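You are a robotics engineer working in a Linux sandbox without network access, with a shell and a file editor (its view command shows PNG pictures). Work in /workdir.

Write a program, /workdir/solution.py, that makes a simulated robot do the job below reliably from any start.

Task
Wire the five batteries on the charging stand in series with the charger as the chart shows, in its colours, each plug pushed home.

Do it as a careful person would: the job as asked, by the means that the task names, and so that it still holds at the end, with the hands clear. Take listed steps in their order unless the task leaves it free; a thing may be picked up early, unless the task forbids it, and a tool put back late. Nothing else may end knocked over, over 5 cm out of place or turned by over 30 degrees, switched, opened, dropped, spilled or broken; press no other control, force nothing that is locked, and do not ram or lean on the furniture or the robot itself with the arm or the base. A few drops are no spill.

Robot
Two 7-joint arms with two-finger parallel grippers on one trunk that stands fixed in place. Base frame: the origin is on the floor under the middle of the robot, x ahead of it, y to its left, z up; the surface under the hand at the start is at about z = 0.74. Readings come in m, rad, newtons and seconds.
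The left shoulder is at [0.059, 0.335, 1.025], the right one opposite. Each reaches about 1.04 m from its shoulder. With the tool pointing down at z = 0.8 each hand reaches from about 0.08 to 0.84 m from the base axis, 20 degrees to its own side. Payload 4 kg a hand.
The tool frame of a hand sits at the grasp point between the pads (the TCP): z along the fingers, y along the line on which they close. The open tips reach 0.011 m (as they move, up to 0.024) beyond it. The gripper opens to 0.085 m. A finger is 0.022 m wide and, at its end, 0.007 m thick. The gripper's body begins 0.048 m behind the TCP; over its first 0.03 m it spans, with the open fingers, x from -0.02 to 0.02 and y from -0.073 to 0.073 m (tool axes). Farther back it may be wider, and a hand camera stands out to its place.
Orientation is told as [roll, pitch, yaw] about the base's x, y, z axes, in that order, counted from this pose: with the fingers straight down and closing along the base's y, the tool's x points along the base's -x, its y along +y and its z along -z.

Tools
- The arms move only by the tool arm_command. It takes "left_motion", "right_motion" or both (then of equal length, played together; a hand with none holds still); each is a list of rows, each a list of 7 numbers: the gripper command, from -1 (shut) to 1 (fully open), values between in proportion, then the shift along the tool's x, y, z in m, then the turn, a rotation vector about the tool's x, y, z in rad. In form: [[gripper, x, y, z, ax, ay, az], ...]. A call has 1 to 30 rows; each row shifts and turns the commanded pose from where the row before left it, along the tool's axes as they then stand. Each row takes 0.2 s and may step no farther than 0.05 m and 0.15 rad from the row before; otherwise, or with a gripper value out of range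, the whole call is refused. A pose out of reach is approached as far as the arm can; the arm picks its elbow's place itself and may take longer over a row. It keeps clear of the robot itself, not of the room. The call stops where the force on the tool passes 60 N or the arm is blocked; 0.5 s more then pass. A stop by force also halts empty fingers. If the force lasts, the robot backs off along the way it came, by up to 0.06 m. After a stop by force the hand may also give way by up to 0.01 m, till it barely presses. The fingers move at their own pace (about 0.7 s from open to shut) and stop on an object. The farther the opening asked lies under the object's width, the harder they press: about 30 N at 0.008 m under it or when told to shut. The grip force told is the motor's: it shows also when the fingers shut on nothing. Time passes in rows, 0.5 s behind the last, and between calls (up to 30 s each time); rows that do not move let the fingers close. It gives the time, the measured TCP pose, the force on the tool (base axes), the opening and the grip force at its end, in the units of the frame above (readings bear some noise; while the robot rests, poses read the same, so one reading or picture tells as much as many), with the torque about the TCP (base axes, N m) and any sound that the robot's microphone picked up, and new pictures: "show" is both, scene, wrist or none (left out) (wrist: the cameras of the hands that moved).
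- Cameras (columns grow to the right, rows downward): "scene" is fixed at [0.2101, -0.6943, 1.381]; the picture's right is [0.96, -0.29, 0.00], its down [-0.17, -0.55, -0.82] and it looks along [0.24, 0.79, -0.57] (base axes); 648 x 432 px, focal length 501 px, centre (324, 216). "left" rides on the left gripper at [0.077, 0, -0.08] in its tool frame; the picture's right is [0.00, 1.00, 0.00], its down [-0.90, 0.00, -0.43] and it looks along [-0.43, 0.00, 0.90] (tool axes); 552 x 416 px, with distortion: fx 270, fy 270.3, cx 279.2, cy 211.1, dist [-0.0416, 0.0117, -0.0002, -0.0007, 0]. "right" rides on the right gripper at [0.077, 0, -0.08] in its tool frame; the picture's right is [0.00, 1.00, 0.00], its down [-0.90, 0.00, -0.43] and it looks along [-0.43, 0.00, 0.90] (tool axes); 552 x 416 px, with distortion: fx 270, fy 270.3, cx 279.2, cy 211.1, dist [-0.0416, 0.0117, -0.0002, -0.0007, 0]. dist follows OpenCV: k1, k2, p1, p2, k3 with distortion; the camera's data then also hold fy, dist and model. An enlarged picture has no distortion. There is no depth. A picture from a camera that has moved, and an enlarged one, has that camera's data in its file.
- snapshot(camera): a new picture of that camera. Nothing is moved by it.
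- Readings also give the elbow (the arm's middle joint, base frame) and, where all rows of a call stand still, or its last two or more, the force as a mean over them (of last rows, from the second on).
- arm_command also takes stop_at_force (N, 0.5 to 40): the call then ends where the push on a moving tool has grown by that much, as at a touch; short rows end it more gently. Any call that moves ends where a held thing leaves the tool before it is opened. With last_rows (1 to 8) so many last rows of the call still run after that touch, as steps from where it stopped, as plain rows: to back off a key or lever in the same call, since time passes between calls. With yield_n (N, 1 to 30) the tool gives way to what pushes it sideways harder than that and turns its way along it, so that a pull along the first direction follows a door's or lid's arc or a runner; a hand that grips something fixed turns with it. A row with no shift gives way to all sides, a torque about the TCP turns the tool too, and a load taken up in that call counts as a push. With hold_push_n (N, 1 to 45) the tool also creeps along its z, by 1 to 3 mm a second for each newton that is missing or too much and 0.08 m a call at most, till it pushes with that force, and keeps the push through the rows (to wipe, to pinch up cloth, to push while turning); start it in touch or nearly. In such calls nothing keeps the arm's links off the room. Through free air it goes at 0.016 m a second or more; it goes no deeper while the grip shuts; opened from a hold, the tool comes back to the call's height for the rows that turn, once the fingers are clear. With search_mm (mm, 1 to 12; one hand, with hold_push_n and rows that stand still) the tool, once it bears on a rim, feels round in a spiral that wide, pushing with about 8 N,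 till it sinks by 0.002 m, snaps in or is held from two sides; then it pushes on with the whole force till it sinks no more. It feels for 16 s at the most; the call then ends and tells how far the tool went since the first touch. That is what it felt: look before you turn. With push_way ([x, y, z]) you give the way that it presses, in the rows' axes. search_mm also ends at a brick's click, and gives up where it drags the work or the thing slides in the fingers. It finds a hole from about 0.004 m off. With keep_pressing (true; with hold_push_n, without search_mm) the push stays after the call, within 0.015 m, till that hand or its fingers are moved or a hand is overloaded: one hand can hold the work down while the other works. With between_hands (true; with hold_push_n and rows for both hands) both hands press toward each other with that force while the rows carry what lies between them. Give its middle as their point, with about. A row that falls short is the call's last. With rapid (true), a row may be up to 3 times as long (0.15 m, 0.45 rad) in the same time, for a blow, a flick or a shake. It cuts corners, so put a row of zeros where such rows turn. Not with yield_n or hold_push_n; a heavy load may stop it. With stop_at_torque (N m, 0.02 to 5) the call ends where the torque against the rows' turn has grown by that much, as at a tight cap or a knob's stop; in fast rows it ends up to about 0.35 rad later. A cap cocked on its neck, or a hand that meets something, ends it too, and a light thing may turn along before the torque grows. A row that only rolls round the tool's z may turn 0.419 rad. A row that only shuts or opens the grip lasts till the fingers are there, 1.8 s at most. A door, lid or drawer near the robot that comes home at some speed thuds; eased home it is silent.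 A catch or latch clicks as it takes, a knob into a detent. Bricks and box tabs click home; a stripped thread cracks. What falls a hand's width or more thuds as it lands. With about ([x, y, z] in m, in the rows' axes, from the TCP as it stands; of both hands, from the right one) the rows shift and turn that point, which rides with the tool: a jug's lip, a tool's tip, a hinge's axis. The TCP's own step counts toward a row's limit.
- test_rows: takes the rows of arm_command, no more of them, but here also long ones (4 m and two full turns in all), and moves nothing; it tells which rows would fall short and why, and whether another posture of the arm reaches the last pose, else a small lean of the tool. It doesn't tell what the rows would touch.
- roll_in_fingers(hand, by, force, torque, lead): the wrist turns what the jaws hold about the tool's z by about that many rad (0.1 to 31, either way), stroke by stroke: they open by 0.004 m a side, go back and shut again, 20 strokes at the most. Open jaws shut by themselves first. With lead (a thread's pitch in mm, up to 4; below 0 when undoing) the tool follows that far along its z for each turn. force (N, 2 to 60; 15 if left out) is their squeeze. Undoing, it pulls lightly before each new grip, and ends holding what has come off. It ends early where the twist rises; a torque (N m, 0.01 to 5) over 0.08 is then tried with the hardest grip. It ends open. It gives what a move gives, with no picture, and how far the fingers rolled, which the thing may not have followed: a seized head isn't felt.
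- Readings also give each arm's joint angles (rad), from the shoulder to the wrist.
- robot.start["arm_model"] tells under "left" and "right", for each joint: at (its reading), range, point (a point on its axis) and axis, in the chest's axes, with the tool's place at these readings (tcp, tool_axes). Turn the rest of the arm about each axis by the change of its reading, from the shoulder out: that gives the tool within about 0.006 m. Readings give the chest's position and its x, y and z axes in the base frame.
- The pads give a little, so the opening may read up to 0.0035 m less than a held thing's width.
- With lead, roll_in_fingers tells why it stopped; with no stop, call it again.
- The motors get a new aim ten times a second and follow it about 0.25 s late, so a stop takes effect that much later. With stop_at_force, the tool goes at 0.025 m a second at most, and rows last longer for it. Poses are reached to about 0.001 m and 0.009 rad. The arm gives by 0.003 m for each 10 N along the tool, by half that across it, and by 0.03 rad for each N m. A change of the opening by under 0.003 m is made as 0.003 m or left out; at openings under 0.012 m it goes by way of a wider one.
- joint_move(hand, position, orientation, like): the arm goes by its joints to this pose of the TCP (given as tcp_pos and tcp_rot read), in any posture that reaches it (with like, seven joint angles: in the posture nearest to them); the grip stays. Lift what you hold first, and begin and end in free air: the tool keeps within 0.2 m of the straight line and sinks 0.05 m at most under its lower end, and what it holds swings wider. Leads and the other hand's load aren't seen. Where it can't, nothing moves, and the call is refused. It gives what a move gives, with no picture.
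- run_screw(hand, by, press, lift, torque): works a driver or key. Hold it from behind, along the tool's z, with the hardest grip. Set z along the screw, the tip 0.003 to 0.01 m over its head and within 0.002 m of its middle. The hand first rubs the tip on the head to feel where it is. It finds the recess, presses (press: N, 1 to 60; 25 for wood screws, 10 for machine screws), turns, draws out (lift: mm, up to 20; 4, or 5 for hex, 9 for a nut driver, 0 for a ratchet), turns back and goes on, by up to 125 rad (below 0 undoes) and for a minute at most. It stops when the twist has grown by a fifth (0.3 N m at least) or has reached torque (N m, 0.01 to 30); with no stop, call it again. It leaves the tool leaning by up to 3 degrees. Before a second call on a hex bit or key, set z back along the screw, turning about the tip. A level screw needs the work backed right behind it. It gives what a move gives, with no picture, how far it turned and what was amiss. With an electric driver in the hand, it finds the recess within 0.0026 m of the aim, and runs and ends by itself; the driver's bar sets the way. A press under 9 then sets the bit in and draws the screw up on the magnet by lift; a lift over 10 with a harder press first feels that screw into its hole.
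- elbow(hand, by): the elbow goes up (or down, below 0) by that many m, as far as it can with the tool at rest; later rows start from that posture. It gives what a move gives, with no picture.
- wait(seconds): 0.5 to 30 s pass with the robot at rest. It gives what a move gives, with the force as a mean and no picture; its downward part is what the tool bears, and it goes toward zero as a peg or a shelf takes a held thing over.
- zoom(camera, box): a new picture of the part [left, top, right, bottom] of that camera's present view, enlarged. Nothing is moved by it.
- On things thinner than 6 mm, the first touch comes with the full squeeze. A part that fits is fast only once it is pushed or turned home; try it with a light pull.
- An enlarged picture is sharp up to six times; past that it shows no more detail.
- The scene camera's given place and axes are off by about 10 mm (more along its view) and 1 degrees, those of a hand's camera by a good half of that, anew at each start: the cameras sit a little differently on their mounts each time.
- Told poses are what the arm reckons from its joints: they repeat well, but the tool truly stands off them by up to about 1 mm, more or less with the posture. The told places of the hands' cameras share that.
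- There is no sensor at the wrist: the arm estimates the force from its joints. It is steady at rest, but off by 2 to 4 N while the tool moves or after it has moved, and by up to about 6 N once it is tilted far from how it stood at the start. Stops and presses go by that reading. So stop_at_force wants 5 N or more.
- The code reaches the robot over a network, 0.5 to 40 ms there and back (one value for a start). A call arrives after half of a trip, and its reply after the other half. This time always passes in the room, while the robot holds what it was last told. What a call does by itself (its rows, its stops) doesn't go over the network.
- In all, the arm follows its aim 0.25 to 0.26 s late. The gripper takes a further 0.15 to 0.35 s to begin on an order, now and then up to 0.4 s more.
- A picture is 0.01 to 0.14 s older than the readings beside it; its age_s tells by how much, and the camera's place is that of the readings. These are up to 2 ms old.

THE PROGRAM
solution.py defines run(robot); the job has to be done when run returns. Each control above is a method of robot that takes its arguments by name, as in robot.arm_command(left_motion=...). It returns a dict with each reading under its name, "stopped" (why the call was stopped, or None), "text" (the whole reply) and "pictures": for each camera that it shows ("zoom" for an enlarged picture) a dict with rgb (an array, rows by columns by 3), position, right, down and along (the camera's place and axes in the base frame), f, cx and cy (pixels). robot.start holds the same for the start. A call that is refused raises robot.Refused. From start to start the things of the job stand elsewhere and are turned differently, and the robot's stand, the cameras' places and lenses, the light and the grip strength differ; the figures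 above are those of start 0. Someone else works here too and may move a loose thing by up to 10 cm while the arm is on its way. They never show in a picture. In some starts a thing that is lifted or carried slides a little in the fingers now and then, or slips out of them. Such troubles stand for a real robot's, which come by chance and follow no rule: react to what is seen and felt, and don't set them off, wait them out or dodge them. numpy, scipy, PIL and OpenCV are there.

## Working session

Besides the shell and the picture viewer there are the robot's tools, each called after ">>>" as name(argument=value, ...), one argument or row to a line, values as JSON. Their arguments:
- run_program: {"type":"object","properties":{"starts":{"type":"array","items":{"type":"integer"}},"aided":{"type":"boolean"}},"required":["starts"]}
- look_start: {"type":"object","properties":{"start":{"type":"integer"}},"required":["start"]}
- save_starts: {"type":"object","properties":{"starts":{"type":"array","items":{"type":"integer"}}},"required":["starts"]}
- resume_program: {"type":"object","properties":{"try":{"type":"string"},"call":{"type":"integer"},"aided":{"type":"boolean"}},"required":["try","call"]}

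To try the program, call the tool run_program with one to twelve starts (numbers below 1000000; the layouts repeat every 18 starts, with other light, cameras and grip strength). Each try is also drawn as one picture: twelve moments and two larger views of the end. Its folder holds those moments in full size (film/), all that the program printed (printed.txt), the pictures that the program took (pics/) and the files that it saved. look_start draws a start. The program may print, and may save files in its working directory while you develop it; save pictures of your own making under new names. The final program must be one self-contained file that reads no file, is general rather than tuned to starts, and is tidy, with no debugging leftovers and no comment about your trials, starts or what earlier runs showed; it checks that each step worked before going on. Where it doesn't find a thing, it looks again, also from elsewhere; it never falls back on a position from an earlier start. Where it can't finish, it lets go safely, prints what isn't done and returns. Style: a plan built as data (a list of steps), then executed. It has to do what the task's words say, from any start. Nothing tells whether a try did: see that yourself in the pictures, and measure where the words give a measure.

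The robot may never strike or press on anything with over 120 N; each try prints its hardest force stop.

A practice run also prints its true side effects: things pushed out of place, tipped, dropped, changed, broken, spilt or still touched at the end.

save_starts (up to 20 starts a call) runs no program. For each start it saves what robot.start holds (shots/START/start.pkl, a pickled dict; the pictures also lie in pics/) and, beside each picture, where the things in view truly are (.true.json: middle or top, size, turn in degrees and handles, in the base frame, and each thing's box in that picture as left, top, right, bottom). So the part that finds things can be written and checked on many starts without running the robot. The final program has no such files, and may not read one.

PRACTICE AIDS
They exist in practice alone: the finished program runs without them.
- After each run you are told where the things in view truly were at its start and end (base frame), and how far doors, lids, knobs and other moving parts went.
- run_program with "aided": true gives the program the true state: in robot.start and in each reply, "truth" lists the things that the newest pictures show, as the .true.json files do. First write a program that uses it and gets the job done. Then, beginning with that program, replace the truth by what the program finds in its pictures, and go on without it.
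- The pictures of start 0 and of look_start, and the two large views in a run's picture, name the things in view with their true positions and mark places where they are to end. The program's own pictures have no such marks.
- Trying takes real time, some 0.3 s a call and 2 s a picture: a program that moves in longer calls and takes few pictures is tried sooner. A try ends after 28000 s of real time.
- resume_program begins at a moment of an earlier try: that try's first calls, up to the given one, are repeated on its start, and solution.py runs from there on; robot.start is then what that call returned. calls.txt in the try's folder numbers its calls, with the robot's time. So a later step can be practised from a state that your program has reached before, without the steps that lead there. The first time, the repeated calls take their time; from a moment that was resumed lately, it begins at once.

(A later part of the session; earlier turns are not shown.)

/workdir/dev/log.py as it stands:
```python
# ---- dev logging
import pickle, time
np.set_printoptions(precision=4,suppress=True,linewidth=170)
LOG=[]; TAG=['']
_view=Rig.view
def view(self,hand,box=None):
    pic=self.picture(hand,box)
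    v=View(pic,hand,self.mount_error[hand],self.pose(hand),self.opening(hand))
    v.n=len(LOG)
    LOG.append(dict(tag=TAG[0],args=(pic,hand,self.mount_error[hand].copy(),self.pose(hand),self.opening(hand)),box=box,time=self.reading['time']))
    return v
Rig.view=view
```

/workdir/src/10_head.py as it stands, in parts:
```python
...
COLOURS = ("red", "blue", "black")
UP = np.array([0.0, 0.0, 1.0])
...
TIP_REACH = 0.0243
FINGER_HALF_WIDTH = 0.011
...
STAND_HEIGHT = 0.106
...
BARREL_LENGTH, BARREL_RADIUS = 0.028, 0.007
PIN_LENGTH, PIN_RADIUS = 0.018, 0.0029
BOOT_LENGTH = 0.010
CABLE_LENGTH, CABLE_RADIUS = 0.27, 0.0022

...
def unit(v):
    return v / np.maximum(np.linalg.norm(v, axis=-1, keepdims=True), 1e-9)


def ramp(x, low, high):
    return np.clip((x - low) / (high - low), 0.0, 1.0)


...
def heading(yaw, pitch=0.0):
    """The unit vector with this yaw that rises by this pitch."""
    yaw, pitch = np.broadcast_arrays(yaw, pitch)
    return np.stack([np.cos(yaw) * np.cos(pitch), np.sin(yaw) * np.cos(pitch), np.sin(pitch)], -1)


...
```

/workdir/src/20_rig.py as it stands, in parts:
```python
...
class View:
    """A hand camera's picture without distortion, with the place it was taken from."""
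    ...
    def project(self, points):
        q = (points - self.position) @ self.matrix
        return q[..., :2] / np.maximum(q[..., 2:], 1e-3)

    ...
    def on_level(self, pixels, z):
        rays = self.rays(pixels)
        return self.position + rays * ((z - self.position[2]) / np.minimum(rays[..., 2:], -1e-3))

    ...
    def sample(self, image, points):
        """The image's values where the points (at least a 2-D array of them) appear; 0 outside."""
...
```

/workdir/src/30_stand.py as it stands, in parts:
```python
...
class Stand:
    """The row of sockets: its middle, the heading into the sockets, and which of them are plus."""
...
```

>>> run_program(
  starts=[2,12,13],
)

```text
start 2: the program ran to its end; ended at 50 s after 39 calls; force stops 0; side effects: none; picture: runs/008_start2/film.png
truly, at the start (base frame, m): red lead middle [0.365, 0.01, 0.743]; red plug middle [0.454, 0.054, 0.747], turned -76.0 degrees; red plug middle [0.464, 0.013, 0.747], turned -76.0 degrees; blue lead middle [0.413, 0.177, 0.743]; blue plug middle [0.509, 0.149, 0.747], turned -119.0 degrees; blue plug middle [0.488, 0.112, 0.747], turned -119.0 degrees; blue lead middle [0.364, -0.08, 0.746]; blue plug middle [0.443, -0.034, 0.749], turned 130.0 degrees; blue plug middle [0.46, -0.059, 0.747], turned 96.0 degrees; blue lead middle [0.424, -0.146, 0.743]; blue plug middle [0.524, -0.149, 0.747], turned -101.0 degrees; blue plug middle [0.514, -0.188, 0.747], turned -104.0 degrees; blue lead middle [0.36, -0.404, 0.746]; blue plug middle [0.456, -0.407, 0.747], turned 95.0 degrees; blue plug middle [0.449, -0.435, 0.749], turned 61.0 degrees; black lead middle [0.417, -0.294, 0.743]
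truly, at the end (base frame, m): red lead middle [0.365, 0.01, 0.743]; red plug middle [0.454, 0.054, 0.747], turned -76.0 degrees; red plug middle [0.464, 0.013, 0.747], turned -76.0 degrees; blue lead middle [0.413, 0.177, 0.743]; blue plug middle [0.509, 0.149, 0.747], turned -119.0 degrees; blue plug middle [0.488, 0.112, 0.747], turned -119.0 degrees; blue lead middle [0.364, -0.08, 0.746]; blue plug middle [0.443, -0.034, 0.749], turned 130.0 degrees; blue plug middle [0.46, -0.059, 0.747], turned 96.0 degrees; blue lead middle [0.424, -0.146, 0.743]; blue plug middle [0.524, -0.149, 0.747], turned -101.0 degrees; blue plug middle [0.514, -0.188, 0.747], turned -104.0 degrees; blue lead middle [0.36, -0.404, 0.746]; blue plug middle [0.456, -0.407, 0.747], turned 95.0 degrees; blue plug middle [0.449, -0.435, 0.749], turned 61.0 degrees; black lead middle [0.417, -0.294, 0.743]
Stand(middle=array([ 0.5896, -0.1101,  0.8023]), yaw=np.float64(-0.0017623379420288131), plus=[True, True, False, True, False, False, True, True, False, False, True, False]) {'left': array([ 0.0038,  0.0008,  0.0039, -0.0122, -0.0072, -0.0034]), 'right': array([-0.0021,  0.0006,  0.0054, -0.0062, -0.0032, -0.0131])} 11 30.9 43.587754011154175
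True True True True True True {'stopped': None, 'text': 'left hand would fall short: row 1, 2, 3, 4 (row 1: joint 4 at its end (1 is at the shoulder); short by 0.003 m and 0.0 rad; another posture of the arm reaches the last pose)', 'left hand would fall short': 'row 1, 2, 3, 4 (row 1: joint 4 at its end (1 is at the shoulder); short by 0.003 m and 0.0 rad; another posture of the arm reaches the last pose)'} 0.6712541580200195
every row is in reach

start 12: the program ran to its end; ended at 48 s after 39 calls; force stops 0; side effects: none; picture: runs/008_start12/film.png
truly, at the start (base frame, m): red lead middle [0.377, 0.04, 0.743]; red plug middle [0.476, 0.043, 0.747], turned -100.0 degrees; red plug middle [0.469, 0.002, 0.747], turned -100.0 degrees; blue lead middle [0.372, 0.144, 0.743]; blue plug middle [0.436, 0.221, 0.747], turned -52.0 degrees; blue plug middle [0.462, 0.188, 0.747], turned -52.0 degrees; blue lead middle [0.357, -0.111, 0.743]; blue plug middle [0.441, -0.058, 0.747], turned -70.0 degrees; blue plug middle [0.456, -0.097, 0.747], turned -70.0 degrees; blue lead middle [0.333, -0.171, 0.747]; blue plug middle [0.416, -0.126, 0.748], turned 127.0 degrees; blue plug middle [0.43, -0.169, 0.747], turned 86.0 degrees; blue lead middle [0.257, -0.354, 0.743]; blue plug middle [0.354, -0.33, 0.747], turned -89.0 degrees; blue plug middle [0.355, -0.372, 0.747], turned -89.0 degrees; black lead middle [0.361, -0.235, 0.743]
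truly, at the end (base frame, m): red lead middle [0.377, 0.04, 0.743]; red plug middle [0.476, 0.043, 0.747], turned -100.0 degrees; red plug middle [0.469, 0.002, 0.747], turned -100.0 degrees; blue lead middle [0.372, 0.144, 0.743]; blue plug middle [0.436, 0.221, 0.747], turned -52.0 degrees; blue plug middle [0.462, 0.188, 0.747], turned -52.0 degrees; blue lead middle [0.357, -0.111, 0.743]; blue plug middle [0.441, -0.058, 0.747], turned -70.0 degrees; blue plug middle [0.456, -0.097, 0.747], turned -70.0 degrees; blue lead middle [0.333, -0.171, 0.747]; blue plug middle [0.416, -0.126, 0.748], turned 127.0 degrees; blue plug middle [0.43, -0.169, 0.747], turned 86.0 degrees; blue lead middle [0.257, -0.354, 0.743]; blue plug middle [0.354, -0.33, 0.747], turned -89.0 degrees; blue plug middle [0.355, -0.372, 0.747], turned -89.0 degrees; black lead middle [0.361, -0.235, 0.743]
Stand(middle=array([ 0.5397, -0.1101,  0.8014]), yaw=np.float64(0.003106162218131151), plus=[True, True, False, True, False, False, True, True, False, False, True, False]) {'left': array([-0.0014,  0.0005, -0.0017, -0.0036, -0.0027, -0.0029]), 'right': array([ 0.003 ,  0.0001,  0.0031, -0.0089,  0.0037,  0.0036])} 11 30.6 41.96031069755554
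True True True True True True {'stopped': None, 'text': 'left hand would fall short: row 2, 3, 4 (row 2: joint 4 at its end (1 is at the shoulder); short by 0.079 m and 0.0 rad; another posture of the arm reaches the last pose)', 'left hand would fall short': 'row 2, 3, 4 (row 2: joint 4 at its end (1 is at the shoulder); short by 0.079 m and 0.0 rad; another posture of the arm reaches the last pose)'} 0.6730976104736328
every row is in reach

start 13: the program ran to its end; ended at 49 s after 41 calls; force stops 0; side effects: none; picture: runs/008_start13/film.png
truly, at the start (base frame, m): red lead middle [0.469, 0.147, 0.743]; red plug middle [0.568, 0.16, 0.747], turned -94.0 degrees; red plug middle [0.565, 0.119, 0.747], turned -94.0 degrees; blue lead middle [0.397, 0.225, 0.743]; blue plug middle [0.495, 0.243, 0.747], turned -92.0 degrees; blue plug middle [0.494, 0.201, 0.747], turned -92.0 degrees; blue lead middle [0.471, -0.012, 0.745]; blue plug middle [0.555, 0.049, 0.747], turned -65.0 degrees; blue plug middle [0.564, 0.008, 0.747], turned -63.0 degrees; blue lead middle [0.455, -0.065, 0.745]; blue plug middle [0.552, -0.049, 0.747], turned -91.0 degrees; blue plug middle [0.553, -0.079, 0.747], turned -88.0 degrees; blue lead middle [0.458, -0.318, 0.743]; blue plug middle [0.558, -0.311, 0.747], turned -98.0 degrees; blue plug middle [0.552, -0.353, 0.747], turned -98.0 degrees; black lead middle [0.433, -0.176, 0.743]
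truly, at the end (base frame, m): red lead middle [0.469, 0.147, 0.743]; red plug middle [0.568, 0.16, 0.747], turned -94.0 degrees; red plug middle [0.565, 0.119, 0.747], turned -94.0 degrees; blue lead middle [0.397, 0.225, 0.743]; blue plug middle [0.495, 0.243, 0.747], turned -92.0 degrees; blue plug middle [0.494, 0.201, 0.747], turned -92.0 degrees; blue lead middle [0.471, -0.012, 0.745]; blue plug middle [0.555, 0.049, 0.747], turned -65.0 degrees; blue plug middle [0.564, 0.008, 0.747], turned -63.0 degrees; blue lead middle [0.455, -0.065, 0.745]; blue plug middle [0.552, -0.049, 0.747], turned -91.0 degrees; blue plug middle [0.553, -0.079, 0.747], turned -88.0 degrees; blue lead middle [0.458, -0.318, 0.743]; blue plug middle [0.558, -0.311, 0.747], turned -98.0 degrees; blue plug middle [0.552, -0.353, 0.747], turned -98.0 degrees; black lead middle [0.433, -0.176, 0.743]
Stand(middle=array([ 0.6405, -0.0103,  0.8013]), yaw=np.float64(-0.001389516465016919), plus=[True, True, False, True, False, False, True, True, False, False, True, False]) {'left': array([ 0.0001,  0.0043,  0.0049, -0.0028,  0.0057,  0.0051]), 'right': array([-0.0013, -0.0076,  0.0006, -0.0089,  0.0061, -0.0053])} 12 30.2 42.935176372528076
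True True True True True True {'stopped': None, 'text': 'left hand would fall short: row 2, 3, 4 (row 2: joint 4 at its end (1 is at the shoulder); short by 0.078 m and 0.0 rad; another posture of the arm reaches the last pose)', 'left hand would fall short': 'row 2, 3, 4 (row 2: joint 4 at its end (1 is at the shoulder); short by 0.078 m and 0.0 rad; another posture of the arm reaches the last pose)'} 0.5801839828491211
every row is in reach
```

```bash
cd /workdir
cat > src/40_leads.py <<'EOF'
# ---------------------------------------------------------------- plugs and cables

def box_corners(xs, ys, zs):
    return np.array(list(itertools.product(xs, ys, zs)), float)


def silhouette(view, solids):
    """The mask of the convex solids, each given by its corners."""
    mask = np.zeros(view.rgb.shape[:2], np.uint8)
    for corners in solids:
        pairs = np.array(list(itertools.combinations(corners, 2)))
        share = np.linspace(0, 1, 21)[:, None, None]
        points = (pairs[:, 0] * share + pairs[:, 1] * (1 - share)).reshape(-1, 3)
        points = points[(points - view.position) @ view.axes[:, 2] > 0.012]
        if len(points) > 2:
            cv2.fillConvexPoly(mask, cv2.convexHull(view.project(points).astype(np.int32)), 1)
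    return mask > 0


def finger_solids(opening, pad=0.0):
    """The fingers and their links as convex solids in the tool's frame."""
    solids = []
    for side in (1, -1):
        inner, outer = side * (opening / 2 - pad), side * (opening / 2 + 0.0075 + pad)
        wide = FINGER_HALF_WIDTH + pad
        solids.append(box_corners([-wide, wide], [inner, outer], [-0.016, TIP_REACH + pad]))
        solids.append(np.vstack([box_corners([-wide - 0.003, wide + 0.003], [inner, outer + side * 0.009], [-0.016, 0.008]),
                                 box_corners([-0.021, 0.021], [side * 0.004, side * 0.072], [-0.045, -0.07])]))
    return solids


def stand_solid(stand):
    return np.array([stand.at(*c) for c in box_corners([-0.014, 0.18], [-0.34, 0.34], [0.0, STAND_HEIGHT])])


def read_colours(view, stand, white=None):
    """Give the view its maps: how much each pixel is of a lead's colour or brass, and where that can be told."""
    rgb = cv2.GaussianBlur(view.rgb.astype(np.float32), (0, 0), 0.6)
    at, axes = view.tool
    fingers = silhouette(view, [at + solid @ axes.T for solid in finger_solids(view.opening, 0.001)])
    behind = silhouette(view, [stand_solid(stand)])
    grid = np.stack(np.meshgrid(np.arange(0, rgb.shape[1], 4), np.arange(0, rgb.shape[0], 4)), -1)
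    ground = stand.local(view.on_level(grid, stand.table))
    bare = (ground[..., 0] > -0.27) & (ground[..., 0] < -0.02) & (abs(ground[..., 1]) < 0.5) & ~(fingers | behind)[::4, ::4]
    view.white = np.median(rgb[::4, ::4][bare], axis=0) if bare.sum() > 400 or white is None else white
    red, green, blue = np.moveaxis(rgb / view.white, -1, 0)
    light = np.maximum(np.maximum(red, green), blue)
    size = int(0.034 * view.f / (view.position[2] - stand.table)) | 1
    surround = cv2.morphologyEx(np.minimum(np.minimum(red, green), blue), cv2.MORPH_CLOSE, np.ones((size, size), np.uint8))
    redness = (red - green) / (red + green + 0.1)
    maps = {"red": ramp(redness, 0.14, 0.40),
            "blue": ramp((blue - red) / (blue + red + 0.1), 0.10, 0.42) * ramp(blue, 0.25, 0.45),
            "brass": ramp((green - blue) / (green + blue + 0.1), 0.07, 0.30) * (1 - ramp(redness, 0.25, 0.40))}
    coloured = np.maximum.reduce(list(maps.values()))
    maps["black"] = ramp(1 - light / np.maximum(surround, 0.05), 0.30, 0.62) * (1 - coloured)
    anything = np.maximum(coloured, maps["black"])
    view.maps = {}
    for colour in COLOURS:
        known = ~fingers if colour != "black" else ~fingers & ~behind & (surround > 0.4)
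        other = np.clip(anything - maps[colour] - maps["brass"], 0, 1) * ~behind
        view.maps[colour] = np.dstack([maps[colour] * known, maps["brass"] * ~fingers, other * known, known]).astype(np.float32)
    return view


@dataclass(eq=False)
class Plug:
    """A plug by the middle of its barrel's front and the way its pin points."""
    colour: str
    front: np.ndarray
    way: np.ndarray
    score: float = 1.0
    socket: int = None

    @property
    def middle(self):
        return self.front - self.way * BARREL_LENGTH / 2

    @property
    def tail(self):
        return self.front - self.way * (BARREL_LENGTH + BOOT_LENGTH)

    @property
    def yaw(self):
        return float(np.arctan2(self.way[1], self.way[0]))

    @property
    def pitch(self):
        return float(np.arcsin(self.way[2]))


@dataclass(eq=False)
class Lead:
    colour: str
    plugs: tuple
    path: np.ndarray = field(repr=False)
    cost: float = 0.0


def plug_probes(margin):
    """Points just inside and outside a plug's outline: along, across, the lean of its round ends, then
    what should be seen there (colour, brass) and the weight of each."""
    probes, radius, length = [], BARREL_RADIUS, BARREL_LENGTH
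    for along, side in itertools.product(np.linspace(-0.024, -0.004, 5), (1, -1)):
        probes += [(along, side * (radius - margin), 0, 1, 0, 1, 0), (along, side * (radius + margin), 0, 0, 0, 0.6, 0)]
    probes += [(along, 0, 0, 1, 0, 1, 0) for along in (-0.007, -0.014, -0.021, -0.032, -0.037)]
    for side in (1, -1):
        probes += [(-margin, side * 0.004, 0.0057, 1, 0, 1, 0), (margin, side * 0.0052, 0.0047, 0, 0, 1, 0),
                   (-length + margin + 0.001, side * 0.0052, -0.004, 1, 0, 0.6, 0),
                   (-length - 0.001 - 1.5 * margin, side * (0.0046 + margin), -0.003, 0, 0, 0.6, 0),
                   (-0.036, side * (0.0033 + margin), 0, 0, 0, 0.6, 0)]
        probes += [(along, side * (PIN_RADIUS + margin), 0, 0, 0, 0.3, 0.5) for along in (0.011, 0.014)]
        probes += [(along, side * max(PIN_RADIUS - margin, 0), 0, 0, 1, 0, 0.8) for along in (0.011, 0.014)]
    probes += [(margin + 0.0005, 0, radius, 0, 1, 0, 1), (PIN_LENGTH - margin - 0.0005, 0, 0.001, 0, 1, 0, 1.5),
               (PIN_LENGTH + margin, 0, 0.001, 0, 0, 0, 1.5)]
    return np.array(probes)


def plug_scores(views, colour, fronts, ways, margin):
    """How well plugs at these places explain the views (1 at best), and how much of them was visible."""
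    probes = plug_probes(margin)
    misfit, weight = 0.0, 0.0
    for view in views:
        ray = unit(fronts - view.position)
        across = np.cross(ways, ray)
        sine = np.maximum(np.linalg.norm(across, axis=1, keepdims=True), 0.35)
        along = probes[:, 0] + probes[:, 2] * abs((ways * ray).sum(1, keepdims=True)) / sine
        points = fronts[:, None] + along[..., None] * ways[:, None] + probes[:, 1, None] * unit(across)[:, None]
        own, brass, other, known = np.moveaxis(view.sample(view.maps[colour], points), -1, 0)
        hidden = 1 - 0.6 * other
        misfit = misfit + (probes[:, 5] * abs(own - probes[:, 3] * known * hidden)
                           + probes[:, 6] * abs(brass - probes[:, 4] * known * hidden) * known).sum(1)
        weight = weight + ((probes[:, 5] + probes[:, 6]) * known).sum(1)
    full = probes[:, 5:].sum()
    return 1 - (misfit + 0.1 * full * 0.5) / (weight + 0.1 * full) * 2, weight / full


def climb(score, start, spread, rounds=7, count=250):
    """The best parameters near the start, found by sampling ever closer to the best ones so far."""
    random = np.random.default_rng(0)
    mean, root, best, best_score = np.array(start, float), np.diag(spread), None, -np.inf
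    for _ in range(rounds):
        trials = mean + random.standard_normal((count, len(mean))) @ root.T
        trials[0] = mean
        scores = score(trials)
        elite = trials[np.argsort(-scores)[:count // 8]]
        if scores.max() > best_score:
            best, best_score = elite[0], float(scores.max())
        root = np.linalg.cholesky((elite - mean).T @ (elite - mean) / len(elite) + np.diag(np.square(spread)) * 1e-4)
        mean = elite.mean(0)
    return best, best_score


def resting_penalty(stand, fronts, ways):
    """Plugs cannot lie in the table, and they mostly lie flat on it."""
    rises = np.stack([fronts[:, 2], fronts[:, 2] - BARREL_LENGTH * ways[:, 2]]) - stand.table - BARREL_RADIUS
    return (np.maximum(-rises - 0.001, 0) * 30 + np.minimum(abs(rises), 0.004) * 2).sum(0)


def refine_plug(views, stand, plug, spread=0.002, margin=0.0018):
    def score(trials):
        ways = heading(trials[:, 3], trials[:, 4])
        fronts = trials[:, :3] + ways * 0.010
        return plug_scores(views, plug.colour, fronts, ways, margin)[0] - resting_penalty(stand, fronts, ways)

    best, value = climb(score, [*(plug.front - plug.way * 0.010), plug.yaw, plug.pitch], np.array([1, 1, 1, 50, 50]) * spread)
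    way = heading(best[3], best[4])
    return Plug(plug.colour, best[:3] + way * 0.010, way, value)


def plug_seeds(views, stand, colour, span):
    """Places where all views agree on a patch of this colour as thick as a barrel."""
    grain = 0.002
    inward, left = np.meshgrid(np.arange(-0.37, -0.004, grain), np.arange(span[0], span[1], grain), indexing="ij")
    plane = stand.at(0, 0, 0) + np.stack([inward, left, 0 * left], -1) @ stand.axes.T
    heights = np.r_[np.arange(0.007, 0.03, 0.005), np.arange(0.034, 0.10, 0.007)]
    disc = cv2.getStructuringElement(cv2.MORPH_ELLIPSE, (7, 7)).astype(np.float32)
    volume = []
    for height in heights:
        own, _, _, known = np.moveaxis(np.array([view.sample(view.maps[colour], plane + height * UP) for view in views]), -1, 0)
        agreed = (own + 1 - known).min(0) * (known.sum(0) > 1.5)
        volume.append(cv2.filter2D(agreed, -1, disc / disc.sum()) - height)
    volume = np.array(volume)
    peaks = np.argwhere((volume == ndimage.maximum_filter(volume, (5, 7, 7))) & (volume > 0.55))
    peaks = sorted(peaks, key=lambda p: -volume[tuple(p)])[:30]
    return [plane[i, j] + heights[k] * UP for k, i, j in peaks]


def gap_between(a, b):
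    """The least distance between two sets of points."""
    return float(np.linalg.norm(a[:, None] - b[None], axis=2).min())


def barrel_line(plug):
    return plug.front - np.linspace(0.004, BARREL_LENGTH - 0.004, 6)[:, None] * plug.way


def find_plugs(views, stand, colour, span, known=()):
    """The loose plugs of this colour within a span along the stand, besides those known."""
    yaws, pitches, slides = [g.ravel() for g in np.meshgrid(np.arange(0, 2 * np.pi, 0.175), [0, 0.4, -0.4, -0.8, -1.2],
                                                            np.arange(0.005, 0.025, 0.003))]
    ways, found = heading(yaws, pitches), []
    for seed in plug_seeds(views, stand, colour, span):
        if any(gap_between(barrel_line(plug), seed[None]) < 0.005 for plug in [*known, *found] if plug.score > 0.7):
            continue
        fronts = seed + ways * slides[:, None]
        scores = plug_scores(views, colour, fronts, ways, 0.0025)[0] - resting_penalty(stand, fronts, ways)
        if scores.max() > 0.15:
            found.append(refine_plug(views, stand, Plug(colour, fronts[scores.argmax()], ways[scores.argmax()])))
    plugs = []
    for plug in sorted(found, key=lambda p: -p.score):
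        if plug.score > 0.4 and all(gap_between(barrel_line(plug), barrel_line(p)) > 0.010 for p in [*known, *plugs]):
            plugs.append(plug)
    return plugs


def cable_misfit(views, stand, colour, points):
    """How little the views speak for a cable of this colour at the points (0 at best)."""
    own, _, other, known = np.moveaxis(np.array([view.sample(view.maps[colour], points) for view in views]), -1, 0)
    missing = np.clip(known - 1.15 * own - 0.75 * other, 0, 1)
    seen = known.sum(0)
    local = stand.local(points)
    blocked = (local[..., 2] < 0) | ((local[..., 0] > 0) & (local[..., 2] < STAND_HEIGHT) & (abs(local[..., 1]) < 0.32))
    return (missing.max(0) + missing.sum(0) / np.maximum(seen, 1)) / 2 + 0.15 * np.clip(2.5 - seen, 0, 2) + 2 * blocked


def trace_cable(views, stand, plug, ends, width=350, stride=0.005):
    """Follow the cable from a plug by a beam search; gives the cost and path to each of the other plugs."""
    angles = np.r_[0, np.arange(6) * np.pi / 3, (np.arange(8) + 0.5) * np.pi / 4, 0, np.pi]
    bends = np.r_[0, [0.16] * 6, [0.36] * 8, 0.55, 0.55]
    points, ways, costs = plug.tail[None], -plug.way[None], np.zeros(1)
    history, best = [], {end: (np.inf, None) for end in ends}
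    for step in range(1, int(CABLE_LENGTH * 1.12 / stride)):
        level = unit(np.cross(ways, UP + [0.01, 0.0, 0.0]))
        sideways = np.cos(angles)[:, None] * level[:, None] + np.sin(angles)[:, None] * np.cross(level, ways)[:, None]
        new_ways = np.cos(bends)[:, None] * ways[:, None] + np.sin(bends)[:, None] * sideways
        new_points = points[:, None] + stride * new_ways
        new_costs = (costs[:, None] + cable_misfit(views, stand, plug.colour, new_points) + 0.9 * bends ** 2).ravel()
        new_points, new_ways = new_points.reshape(-1, 3), new_ways.reshape(-1, 3)
        order = np.argsort(new_costs)[:width * 10]
        cells = np.c_[new_points[order] / [0.003, 0.002, 0.003], new_ways[order] * 3].round().astype(np.int64)
        keep = order[np.sort(np.unique(cells @ 499 ** np.arange(6), return_index=True)[1])[:width]]
        points, ways, costs = new_points[keep], new_ways[keep], new_costs[keep]
        history.append((points, keep // len(bends)))
        for end in ends if step * stride > CABLE_LENGTH * 0.85 else ():
            total = (costs + np.linalg.norm(points - end.tail, axis=1) / 0.004 + 4 * (1 - ways @ end.way)
                     + ((step * stride - CABLE_LENGTH) / 0.015) ** 2)
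            if total.min() < best[end][0]:
                index, path = total.argmin(), []
                for layer, parents in reversed(history):
                    path.append(layer[index])
                    index = parents[index]
                best[end] = float(total.min()), np.array([plug.tail] + path[::-1])
    return best


EOF
cat > dev/off.py <<'EOF'
import sys,pickle,time,json,glob; sys.path.insert(0,'/workdir/dev')
exec(''.join(open(f).read() for f in sorted(glob.glob('/workdir/src/*.py'))))
np.set_printoptions(precision=4,suppress=True,linewidth=170)
def load(run):
    L,ex=pickle.load(open(f'/workdir/runs/{run}/log.pkl','rb'))
    return L,Stand(*ex['stand']),ex
def mk(l,stand,white=None): return read_colours(View(*l['args']),stand,white)
BGR={'red':(255,160,0),'blue':(0,255,255),'black':(255,0,255)}
def draw(v,plugs=(),paths=(),s=1):
    im=cv2.resize(v.rgb,None,fx=s,fy=s,interpolation=cv2.INTER_CUBIC)
    P=lambda p:((v.project(np.array(p))+.5)*s-.5).round().astype(np.int32)
    for i,p in enumerate(paths): cv2.polylines(im,[P(p)],False,[(0,255,0),(255,255,0),(255,0,255),(255,255,255),(255,128,0),(0,0,0)][i%6],1)
    for p in plugs:
        a=unit(np.cross(p.way,p.front-v.position))
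        out=[p.front+p.way*x+a*y for x,y in[(-.038,.003),(-.028,.004),(-.028,.007),(0,.007),(0,.003),(.015,.003),(.018,.001),(.018,-.001),(.015,-.003),(0,-.003),(0,-.007),(-.028,-.007),(-.028,-.004),(-.038,-.003)]]
        cv2.polylines(im,[P(out)],True,BGR[p.colour],1)
        cv2.putText(im,'%.2f'%p.score,tuple(map(int,P(p.front+p.way*.03))),0,.4,(0,0,0),1)
    return im
def grid(ims,cols,f='/workdir/pics/m.png'):
    h=max(i.shape[0] for i in ims);w=max(i.shape[1] for i in ims)
    M=np.zeros((h*((len(ims)+cols-1)//cols),w*cols,3),np.uint8)
    for k,i in enumerate(ims): M[k//cols*h:k//cols*h+i.shape[0],k%cols*w:k%cols*w+i.shape[1]]=i
    cv2.imwrite(f,M[...,::-1])
def showmaps(v):
    m=v.maps; im=np.dstack([m['red'][...,0]+m['red'][...,1],m['black'][...,0]+m['red'][...,1],m['blue'][...,0]])
    im+=.15*(1-m['red'][...,3:])+.15*(1-m['black'][...,3:])
    return (np.clip(im,0,1)*255).astype(np.uint8)
EOF
cat > dev/o1.py <<'EOF'
exec(open('/workdir/dev/off.py').read())
ims=[]
for run in ['008_start2','008_start12','008_start13']:
    L,stand,ex=load(run); t=time.time()
    views=[mk(l,stand) for l in L if l['tag']=='survey']; t1=time.time()
    plugs=[p for c in COLOURS for p in find_plugs(views,stand,c,(-.45,.45))]; t2=time.time()
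    for p in plugs: print(p.colour,p.front-.01*p.way,round(np.degrees(p.yaw)),round(np.degrees(p.pitch)),round(p.score,2))
    paths=[]
    for i,p in enumerate(plugs):
        b=trace_cable(views,stand,p,[q for q in plugs if q.colour==p.colour and q is not p])
        r=sorted(b.items(),key=lambda kv:kv[1][0]); paths.append(r[0][1][1]); print(i,[(plugs.index(q),round(c,1),len(pa)) for q,(c,pa) in r[:3]],end='; ')
    print('\ntimes',t1-t,t2-t1,time.time()-t2)
    ims+=[draw(views[0],plugs,paths),draw(views[1],plugs,paths),showmaps(views[0])]
grid(ims,3)
EOF
python3 dev/o1.py
```

```text
red [0.454  0.0541 0.7476] 14 -2 0.87
red [0.4639 0.0132 0.7477] 14 -2 0.87
blue [0.4879 0.1126 0.7476] -28 -2 0.88
blue [0.5083 0.1492 0.7476] -28 -2 0.88
blue [ 0.4593 -0.0584  0.7478] 6 -2 0.87
blue [ 0.524  -0.1483  0.7477] -11 -2 0.86
blue [ 0.5135 -0.1876  0.7476] -15 -1 0.86
blue [ 0.4432 -0.0334  0.7494] 40 5 0.79
blue [ 0.4552 -0.406   0.7481] 6 -1 0.71
blue [ 0.4483 -0.4342  0.7492] -29 3 0.7
black [ 0.5108 -0.2533  0.7473] 12 0 0.71
black [ 0.5128 -0.2992  0.7473] 11 0 0.68
0 [(1, 4.5, 59)]; 1 [(0, 4.5, 59)]; 2 [(3, 4.4, 60), (7, 60.5, 57), (4, 61.0, 57)]; 3 [(2, 4.3, 59), (7, 49.9, 56), (4, 50.9, 57)]; 4 [(7, 4.6, 59), (5, 31.0, 58), (6, 37.0, 58)]; 5 [(6, 4.5, 60), (4, 30.1, 54), (7, 33.3, 53)]; 6 [(5, 4.4, 60), (4, 21.3, 52), (7, 24.7, 51)]; 7 [(4, 4.6, 59), (5, 30.0, 58), (6, 36.1, 57)]; 8 [(9, 6.5, 60), (6, 64.2, 57), (5, 73.8, 57)]; 9 [(8, 5.7, 59), (6, 63.6, 57), (5, 73.3, 57)]; 10 [(11, 4.5, 60)]; 11 [(10, 4.4, 60)]; 
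times 0.8891525268554688 3.839512825012207 2.6825904846191406
red [0.4677 0.003  0.7473] -10 0 0.83
red [0.4749 0.0442 0.7474] -10 -1 0.81
blue [ 0.3544 -0.33    0.7465] 1 -1 0.86
blue [ 0.3554 -0.372   0.7466] 1 -1 0.85
blue [ 0.4294 -0.1679  0.7468] -4 -1 0.8
blue [0.4602 0.1881 0.7476] 38 0 0.8
blue [ 0.4408 -0.0573  0.7469] 20 -1 0.79
blue [0.4343 0.221  0.7475] 39 -1 0.78
blue [ 0.4546 -0.0967  0.7471] 20 -1 0.77
blue [ 0.4148 -0.1266  0.748 ] 35 4 0.65
black [ 0.4476 -0.2836  0.7464] -16 0 0.72
black [ 0.175  -0.0761  0.7481] 93 -3 0.67
black [ 0.1762 -0.1426  0.756 ] -92 23 0.62
0 [(1, 5.3, 59)]; 1 [(0, 5.0, 59)]; 2 [(3, 50.2, 53), (4, 70.3, 54), (9, 73.1, 54)]; 3 [(2, 47.8, 50), (4, 73.8, 54), (9, 76.2, 54)]; 4 [(9, 4.0, 59), (8, 16.8, 60), (6, 23.9, 60)]; 5 [(7, 4.2, 59), (6, 64.6, 53), (8, 74.8, 53)]; 6 [(4, 3.9, 55), (8, 4.8, 60), (9, 8.1, 52)]; 7 [(5, 4.3, 60), (6, 55.3, 51), (8, 65.3, 52)]; 8 [(6, 4.9, 60), (9, 16.2, 59), (4, 17.2, 60)]; 9 [(4, 4.1, 59), (8, 16.3, 60), (6, 23.5, 60)]; 10 [(12, 63.7, 49), (11, 64.9, 49)]; 11 [(12, 7.2, 58), (10, 80.4, 58)]; 12 [(11, 8.5, 58), (10, 76.4, 52)]; 
times 0.5697052478790283 3.086001396179199 2.70820689201355
red [0.5643 0.1189 0.7464] -4 0 0.81
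red [0.5671 0.1607 0.7465] -4 -1 0.79
blue [0.4936 0.2007 0.7464] -2 0 0.82
blue [0.4951 0.2427 0.7464] -2 0 0.82
blue [0.555  0.0489 0.7464] 25 0 0.79
blue [0.5645 0.0077 0.7465] 28 0 0.78
blue [ 0.552  -0.3528  0.7468] -9 -2 0.78
blue [ 0.5515 -0.0494  0.7464] -1 0 0.77
blue [ 0.5529 -0.0795  0.7464] 2 0 0.76
blue [ 0.5577 -0.3113  0.7467] -8 -2 0.76
0 [(1, 7.0, 59)]; 1 [(0, 7.5, 59)]; 2 [(3, 39.7, 51), (4, 72.9, 53), (5, 81.5, 53)]; 3 [(2, 43.8, 51), (4, 70.1, 54), (5, 78.9, 54)]; 4 [(7, 2.2, 55), (5, 3.9, 59), (8, 9.1, 56)]; 5 [(4, 3.9, 59), (8, 10.4, 60), (7, 14.1, 59)]; 6 [(9, 5.0, 59), (8, 57.8, 55), (7, 65.6, 54)]; 7 [(4, 2.1, 55), (8, 4.6, 60), (5, 12.4, 55)]; 8 [(7, 5.0, 60), (5, 10.8, 60), (4, 18.2, 59)]; 9 [(6, 5.1, 60), (8, 68.4, 55), (7, 76.2, 55)]; 
times 0.20064496994018555 2.6523995399475098 2.0598344802856445
```

View /workdir/pics/m.png

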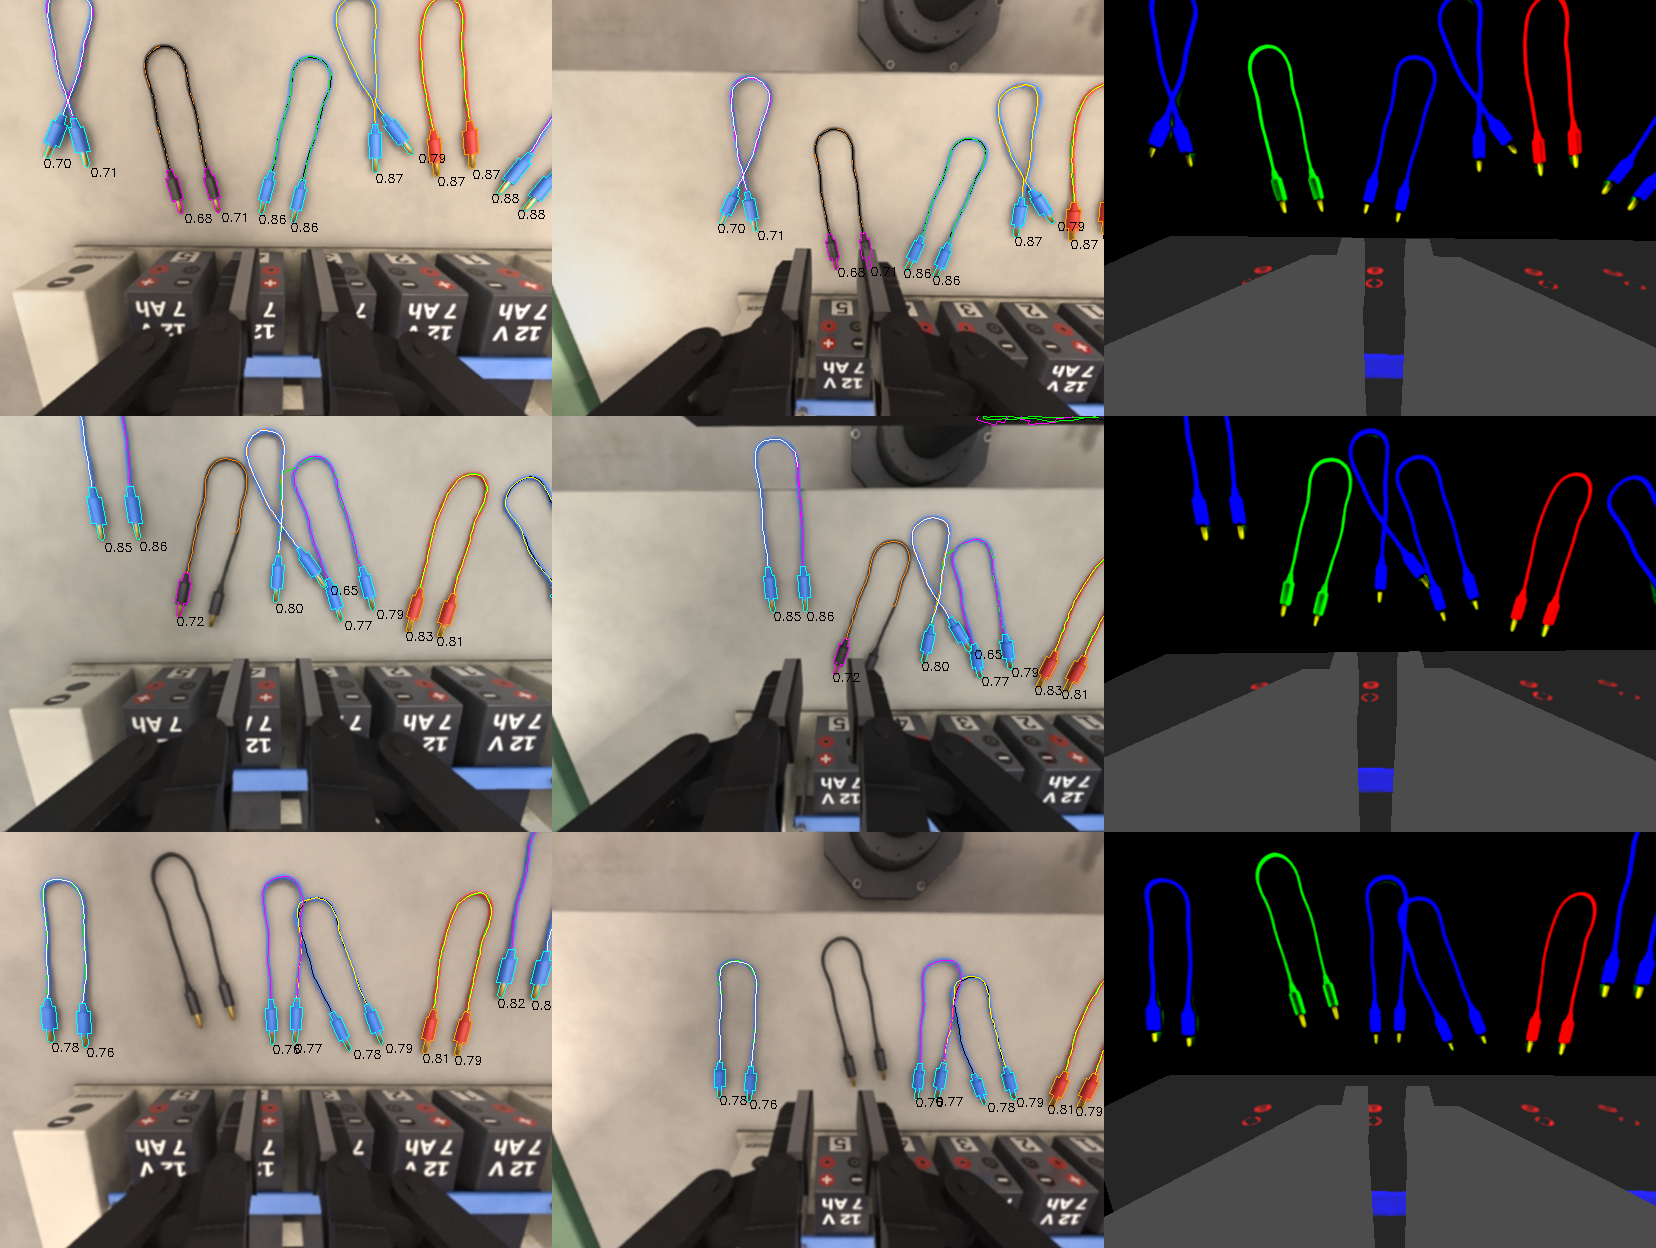

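```bash
cd /workdir; python3 - <<'EOF'
import re
p='src/40_leads.py'; s=open(p).read()
s=s.replace('''    maps["black"] = ramp(1 - light / np.maximum(surround, 0.05), 0.30, 0.62) * (1 - coloured)
''','''    dark = ramp(1 - light / np.maximum(surround, 0.05), 0.28, 0.54)
    gloss = cv2.getStructuringElement(cv2.MORPH_ELLIPSE, (size // 6 | 1,) * 2)
    maps["black"] = cv2.morphologyEx(dark * (1 - coloured), cv2.MORPH_CLOSE, gloss) * (1 - coloured)
''')
s=s.replace('''    blocked = (local[..., 2] < 0) | ((local''','''    blocked = (local[..., 2] < 0) & (local[..., 0] > -0.28) | ((local''')
s=s.replace('''        if plug.score > 0.4 and all(''','''        if plug.score > 0.4 and pin_seen(views, plug) > 0.2 and all(''')
s=s.replace('''def gap_between(a, b):''','''def pin_seen(views, plug):
    """How much of the plug's pin shows as brass, or may be hidden by another lead."""
    points = (plug.front + np.linspace(0.007, PIN_LENGTH - 0.002, 6)[:, None] * plug.way)[None]
    own, brass, other, known = np.array([view.sample(view.maps[plug.colour], points)[0] for view in views]).T
    return float(((brass + 0.25 * (other + own * (plug.colour != "black"))) * known).sum() / max(known.sum(), 1))


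def gap_between(a, b):''')
s=s.replace("CABLE_LENGTH * 1.12","CABLE_LENGTH * 1.06").replace("CABLE_LENGTH * 0.85","CABLE_LENGTH * 0.9").replace("/ 0.015) ** 2","/ 0.008) ** 2")
open(p,'w').write(s)
p='src/10_head.py'; s=open(p).read()
s=s.replace("CABLE_RADIUS = 0.27,","CABLE_RADIUS = 0.30,")
open(p,'w').write(s)
EOF
python3 dev/o1.py | grep -v '^red\|^blue'
```

```text
black [ 0.5108 -0.2533  0.7473] 12 0 0.8
black [ 0.5128 -0.299   0.7473] 10 0 0.78
0 [(1, 3.2, 60)]; 1 [(0, 3.2, 60)]; 2 [(3, 2.0, 60), (7, 58.4, 61), (4, 59.0, 62)]; 3 [(2, 1.9, 60), (7, 48.0, 62), (4, 48.7, 62)]; 4 [(7, 2.4, 60), (5, 27.1, 62), (6, 34.1, 62)]; 5 [(6, 1.8, 60), (4, 34.1, 60), (7, 37.8, 60)]; 6 [(5, 1.9, 60), (4, 27.7, 60), (7, 31.5, 60)]; 7 [(4, 2.2, 60), (5, 26.1, 62), (6, 33.3, 62)]; 8 [(9, 3.9, 61), (6, 62.4, 62), (5, 72.0, 62)]; 9 [(8, 3.8, 61), (6, 61.2, 62), (5, 70.8, 62)]; 10 [(11, 1.8, 60)]; 11 [(10, 2.1, 61)]; 
times 1.9195573329925537 5.3138933181762695 3.7726614475250244
black [ 0.4475 -0.2837  0.7464] -16 0 0.8
black [ 0.4604 -0.2433  0.7464] -18 0 0.75
0 [(1, 3.7, 60)]; 1 [(0, 3.5, 60)]; 2 [(3, 72.5, 60), (4, 107.2, 58), (9, 109.4, 59)]; 3 [(2, 77.2, 59), (4, 107.5, 59), (9, 109.3, 59)]; 4 [(9, 1.9, 60), (8, 12.2, 63), (6, 19.7, 62)]; 5 [(7, 2.1, 60), (6, 69.1, 60), (8, 79.1, 60)]; 6 [(8, 2.1, 60), (9, 14.6, 60), (4, 15.4, 60)]; 7 [(5, 2.3, 60), (6, 61.5, 60), (8, 71.1, 60)]; 8 [(6, 2.4, 60), (9, 12.0, 62), (4, 12.4, 63)]; 9 [(4, 2.3, 60), (8, 11.8, 63), (6, 19.4, 62)]; 10 [(11, 2.0, 60)]; 11 [(10, 2.0, 61)]; 
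times 0.6697783470153809 4.175174236297607 3.9484496116638184
black [ 0.5324 -0.1739  0.7463] 14 0 0.74
black [ 0.5226 -0.133   0.7462] 14 0 0.72
0 [(1, 5.5, 60)]; 1 [(0, 5.7, 60)]; 2 [(3, 68.0, 61), (4, 102.6, 60), (5, 111.6, 60)]; 3 [(2, 46.5, 59), (4, 70.9, 59), (5, 79.6, 59)]; 4 [(5, 2.2, 60), (7, 8.0, 59), (8, 10.8, 60)]; 5 [(4, 2.6, 60), (8, 5.5, 63), (7, 10.4, 62)]; 6 [(9, 2.6, 60), (8, 58.4, 61), (7, 66.3, 61)]; 7 [(8, 2.2, 60), (4, 8.4, 59), (5, 14.9, 60)]; 8 [(7, 2.5, 60), (5, 6.0, 63), (4, 14.4, 62)]; 9 [(6, 2.7, 60), (8, 68.8, 61), (7, 76.6, 61)]; 10 [(11, 2.2, 61)]; 11 [(10, 2.3, 60)]; 
times 0.3381001949310303 3.6798911094665527 3.9943249225616455
```

```bash
cd /workdir; cat > dev/o2.py <<'EOF'
exec(open('/workdir/dev/off.py').read())
ims=[]
for run,vi,sp in [('008_start12',[0,1,2],(-.3,-.2)),('008_start13',[3,4,5],(.18,.3))]:
    L,stand,ex=load(run)
    views=[mk(l,stand) for l in L if l['tag']=='survey']
    plugs=find_plugs(views,stand,'blue',sp)
    b=trace_cable(views,stand,plugs[0],plugs[1:2]); c,path=b[plugs[1]]
    print(np.round(cable_misfit(views,stand,'blue',path[None])[0],1)); print(stand.local(path)[20:40:2].T)
    ims+=[draw(views[i],plugs,[path])[:280] for i in vi]
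grid(ims,3)
EOF
python3 dev/o2.py
```

```text
[0.  0.  0.  0.  0.  0.  0.  0.  0.  0.  0.  0.  0.  0.  0.  0.1 0.2 0.2 0.2 0.2 0.2 0.2 0.2 0.2 0.2 0.2 0.2 0.2 0.2 0.2 0.2 0.2 0.2 0.2 0.2 0.2 0.2 0.2 0.2 0.2 0.2 0.2
 0.2 0.2 0.2 0.2 0.2 0.2 0.2 0.2 0.2 0.2 0.2 0.2 0.2 0.2 0.2 0.2 0.2 0.2]
[[-0.3128 -0.3224 -0.3316 -0.3391 -0.3449 -0.35   -0.353  -0.356  -0.359  -0.3621]
 [-0.2225 -0.2226 -0.2248 -0.228  -0.2318 -0.2356 -0.2393 -0.2429 -0.2466 -0.2502]
 [-0.0042 -0.0068 -0.0101 -0.0158 -0.023  -0.0307 -0.0395 -0.0483 -0.0571 -0.0659]]
[0.  0.  0.  0.  0.  0.  0.  0.  0.  0.  0.  0.  0.  0.  0.  0.  0.  0.  0.  0.  0.  0.  0.1 0.1 0.1 0.1 0.2 0.2 0.2 0.2 0.2 0.2 0.2 0.2 0.2 0.1 0.1 0.1 0.1 0.1 0.1 0.1
 0.1 0.5 0.8 0.8 0.8 0.8 0.8 0.8 0.8 0.8 0.8 0.8 0.8 0.8 0.8 0.8 0.8 0.8 0.8]
[[-0.2738 -0.2837 -0.2931 -0.3013 -0.3068 -0.3096 -0.3122 -0.3127 -0.3123 -0.3115]
 [ 0.2131  0.2118  0.2142  0.2183  0.2253  0.2327  0.2371  0.2411  0.2459  0.2533]
 [ 0.0004  0.0004 -0.0015 -0.0054 -0.0098 -0.0158 -0.0244 -0.0335 -0.0421 -0.0488]]
```

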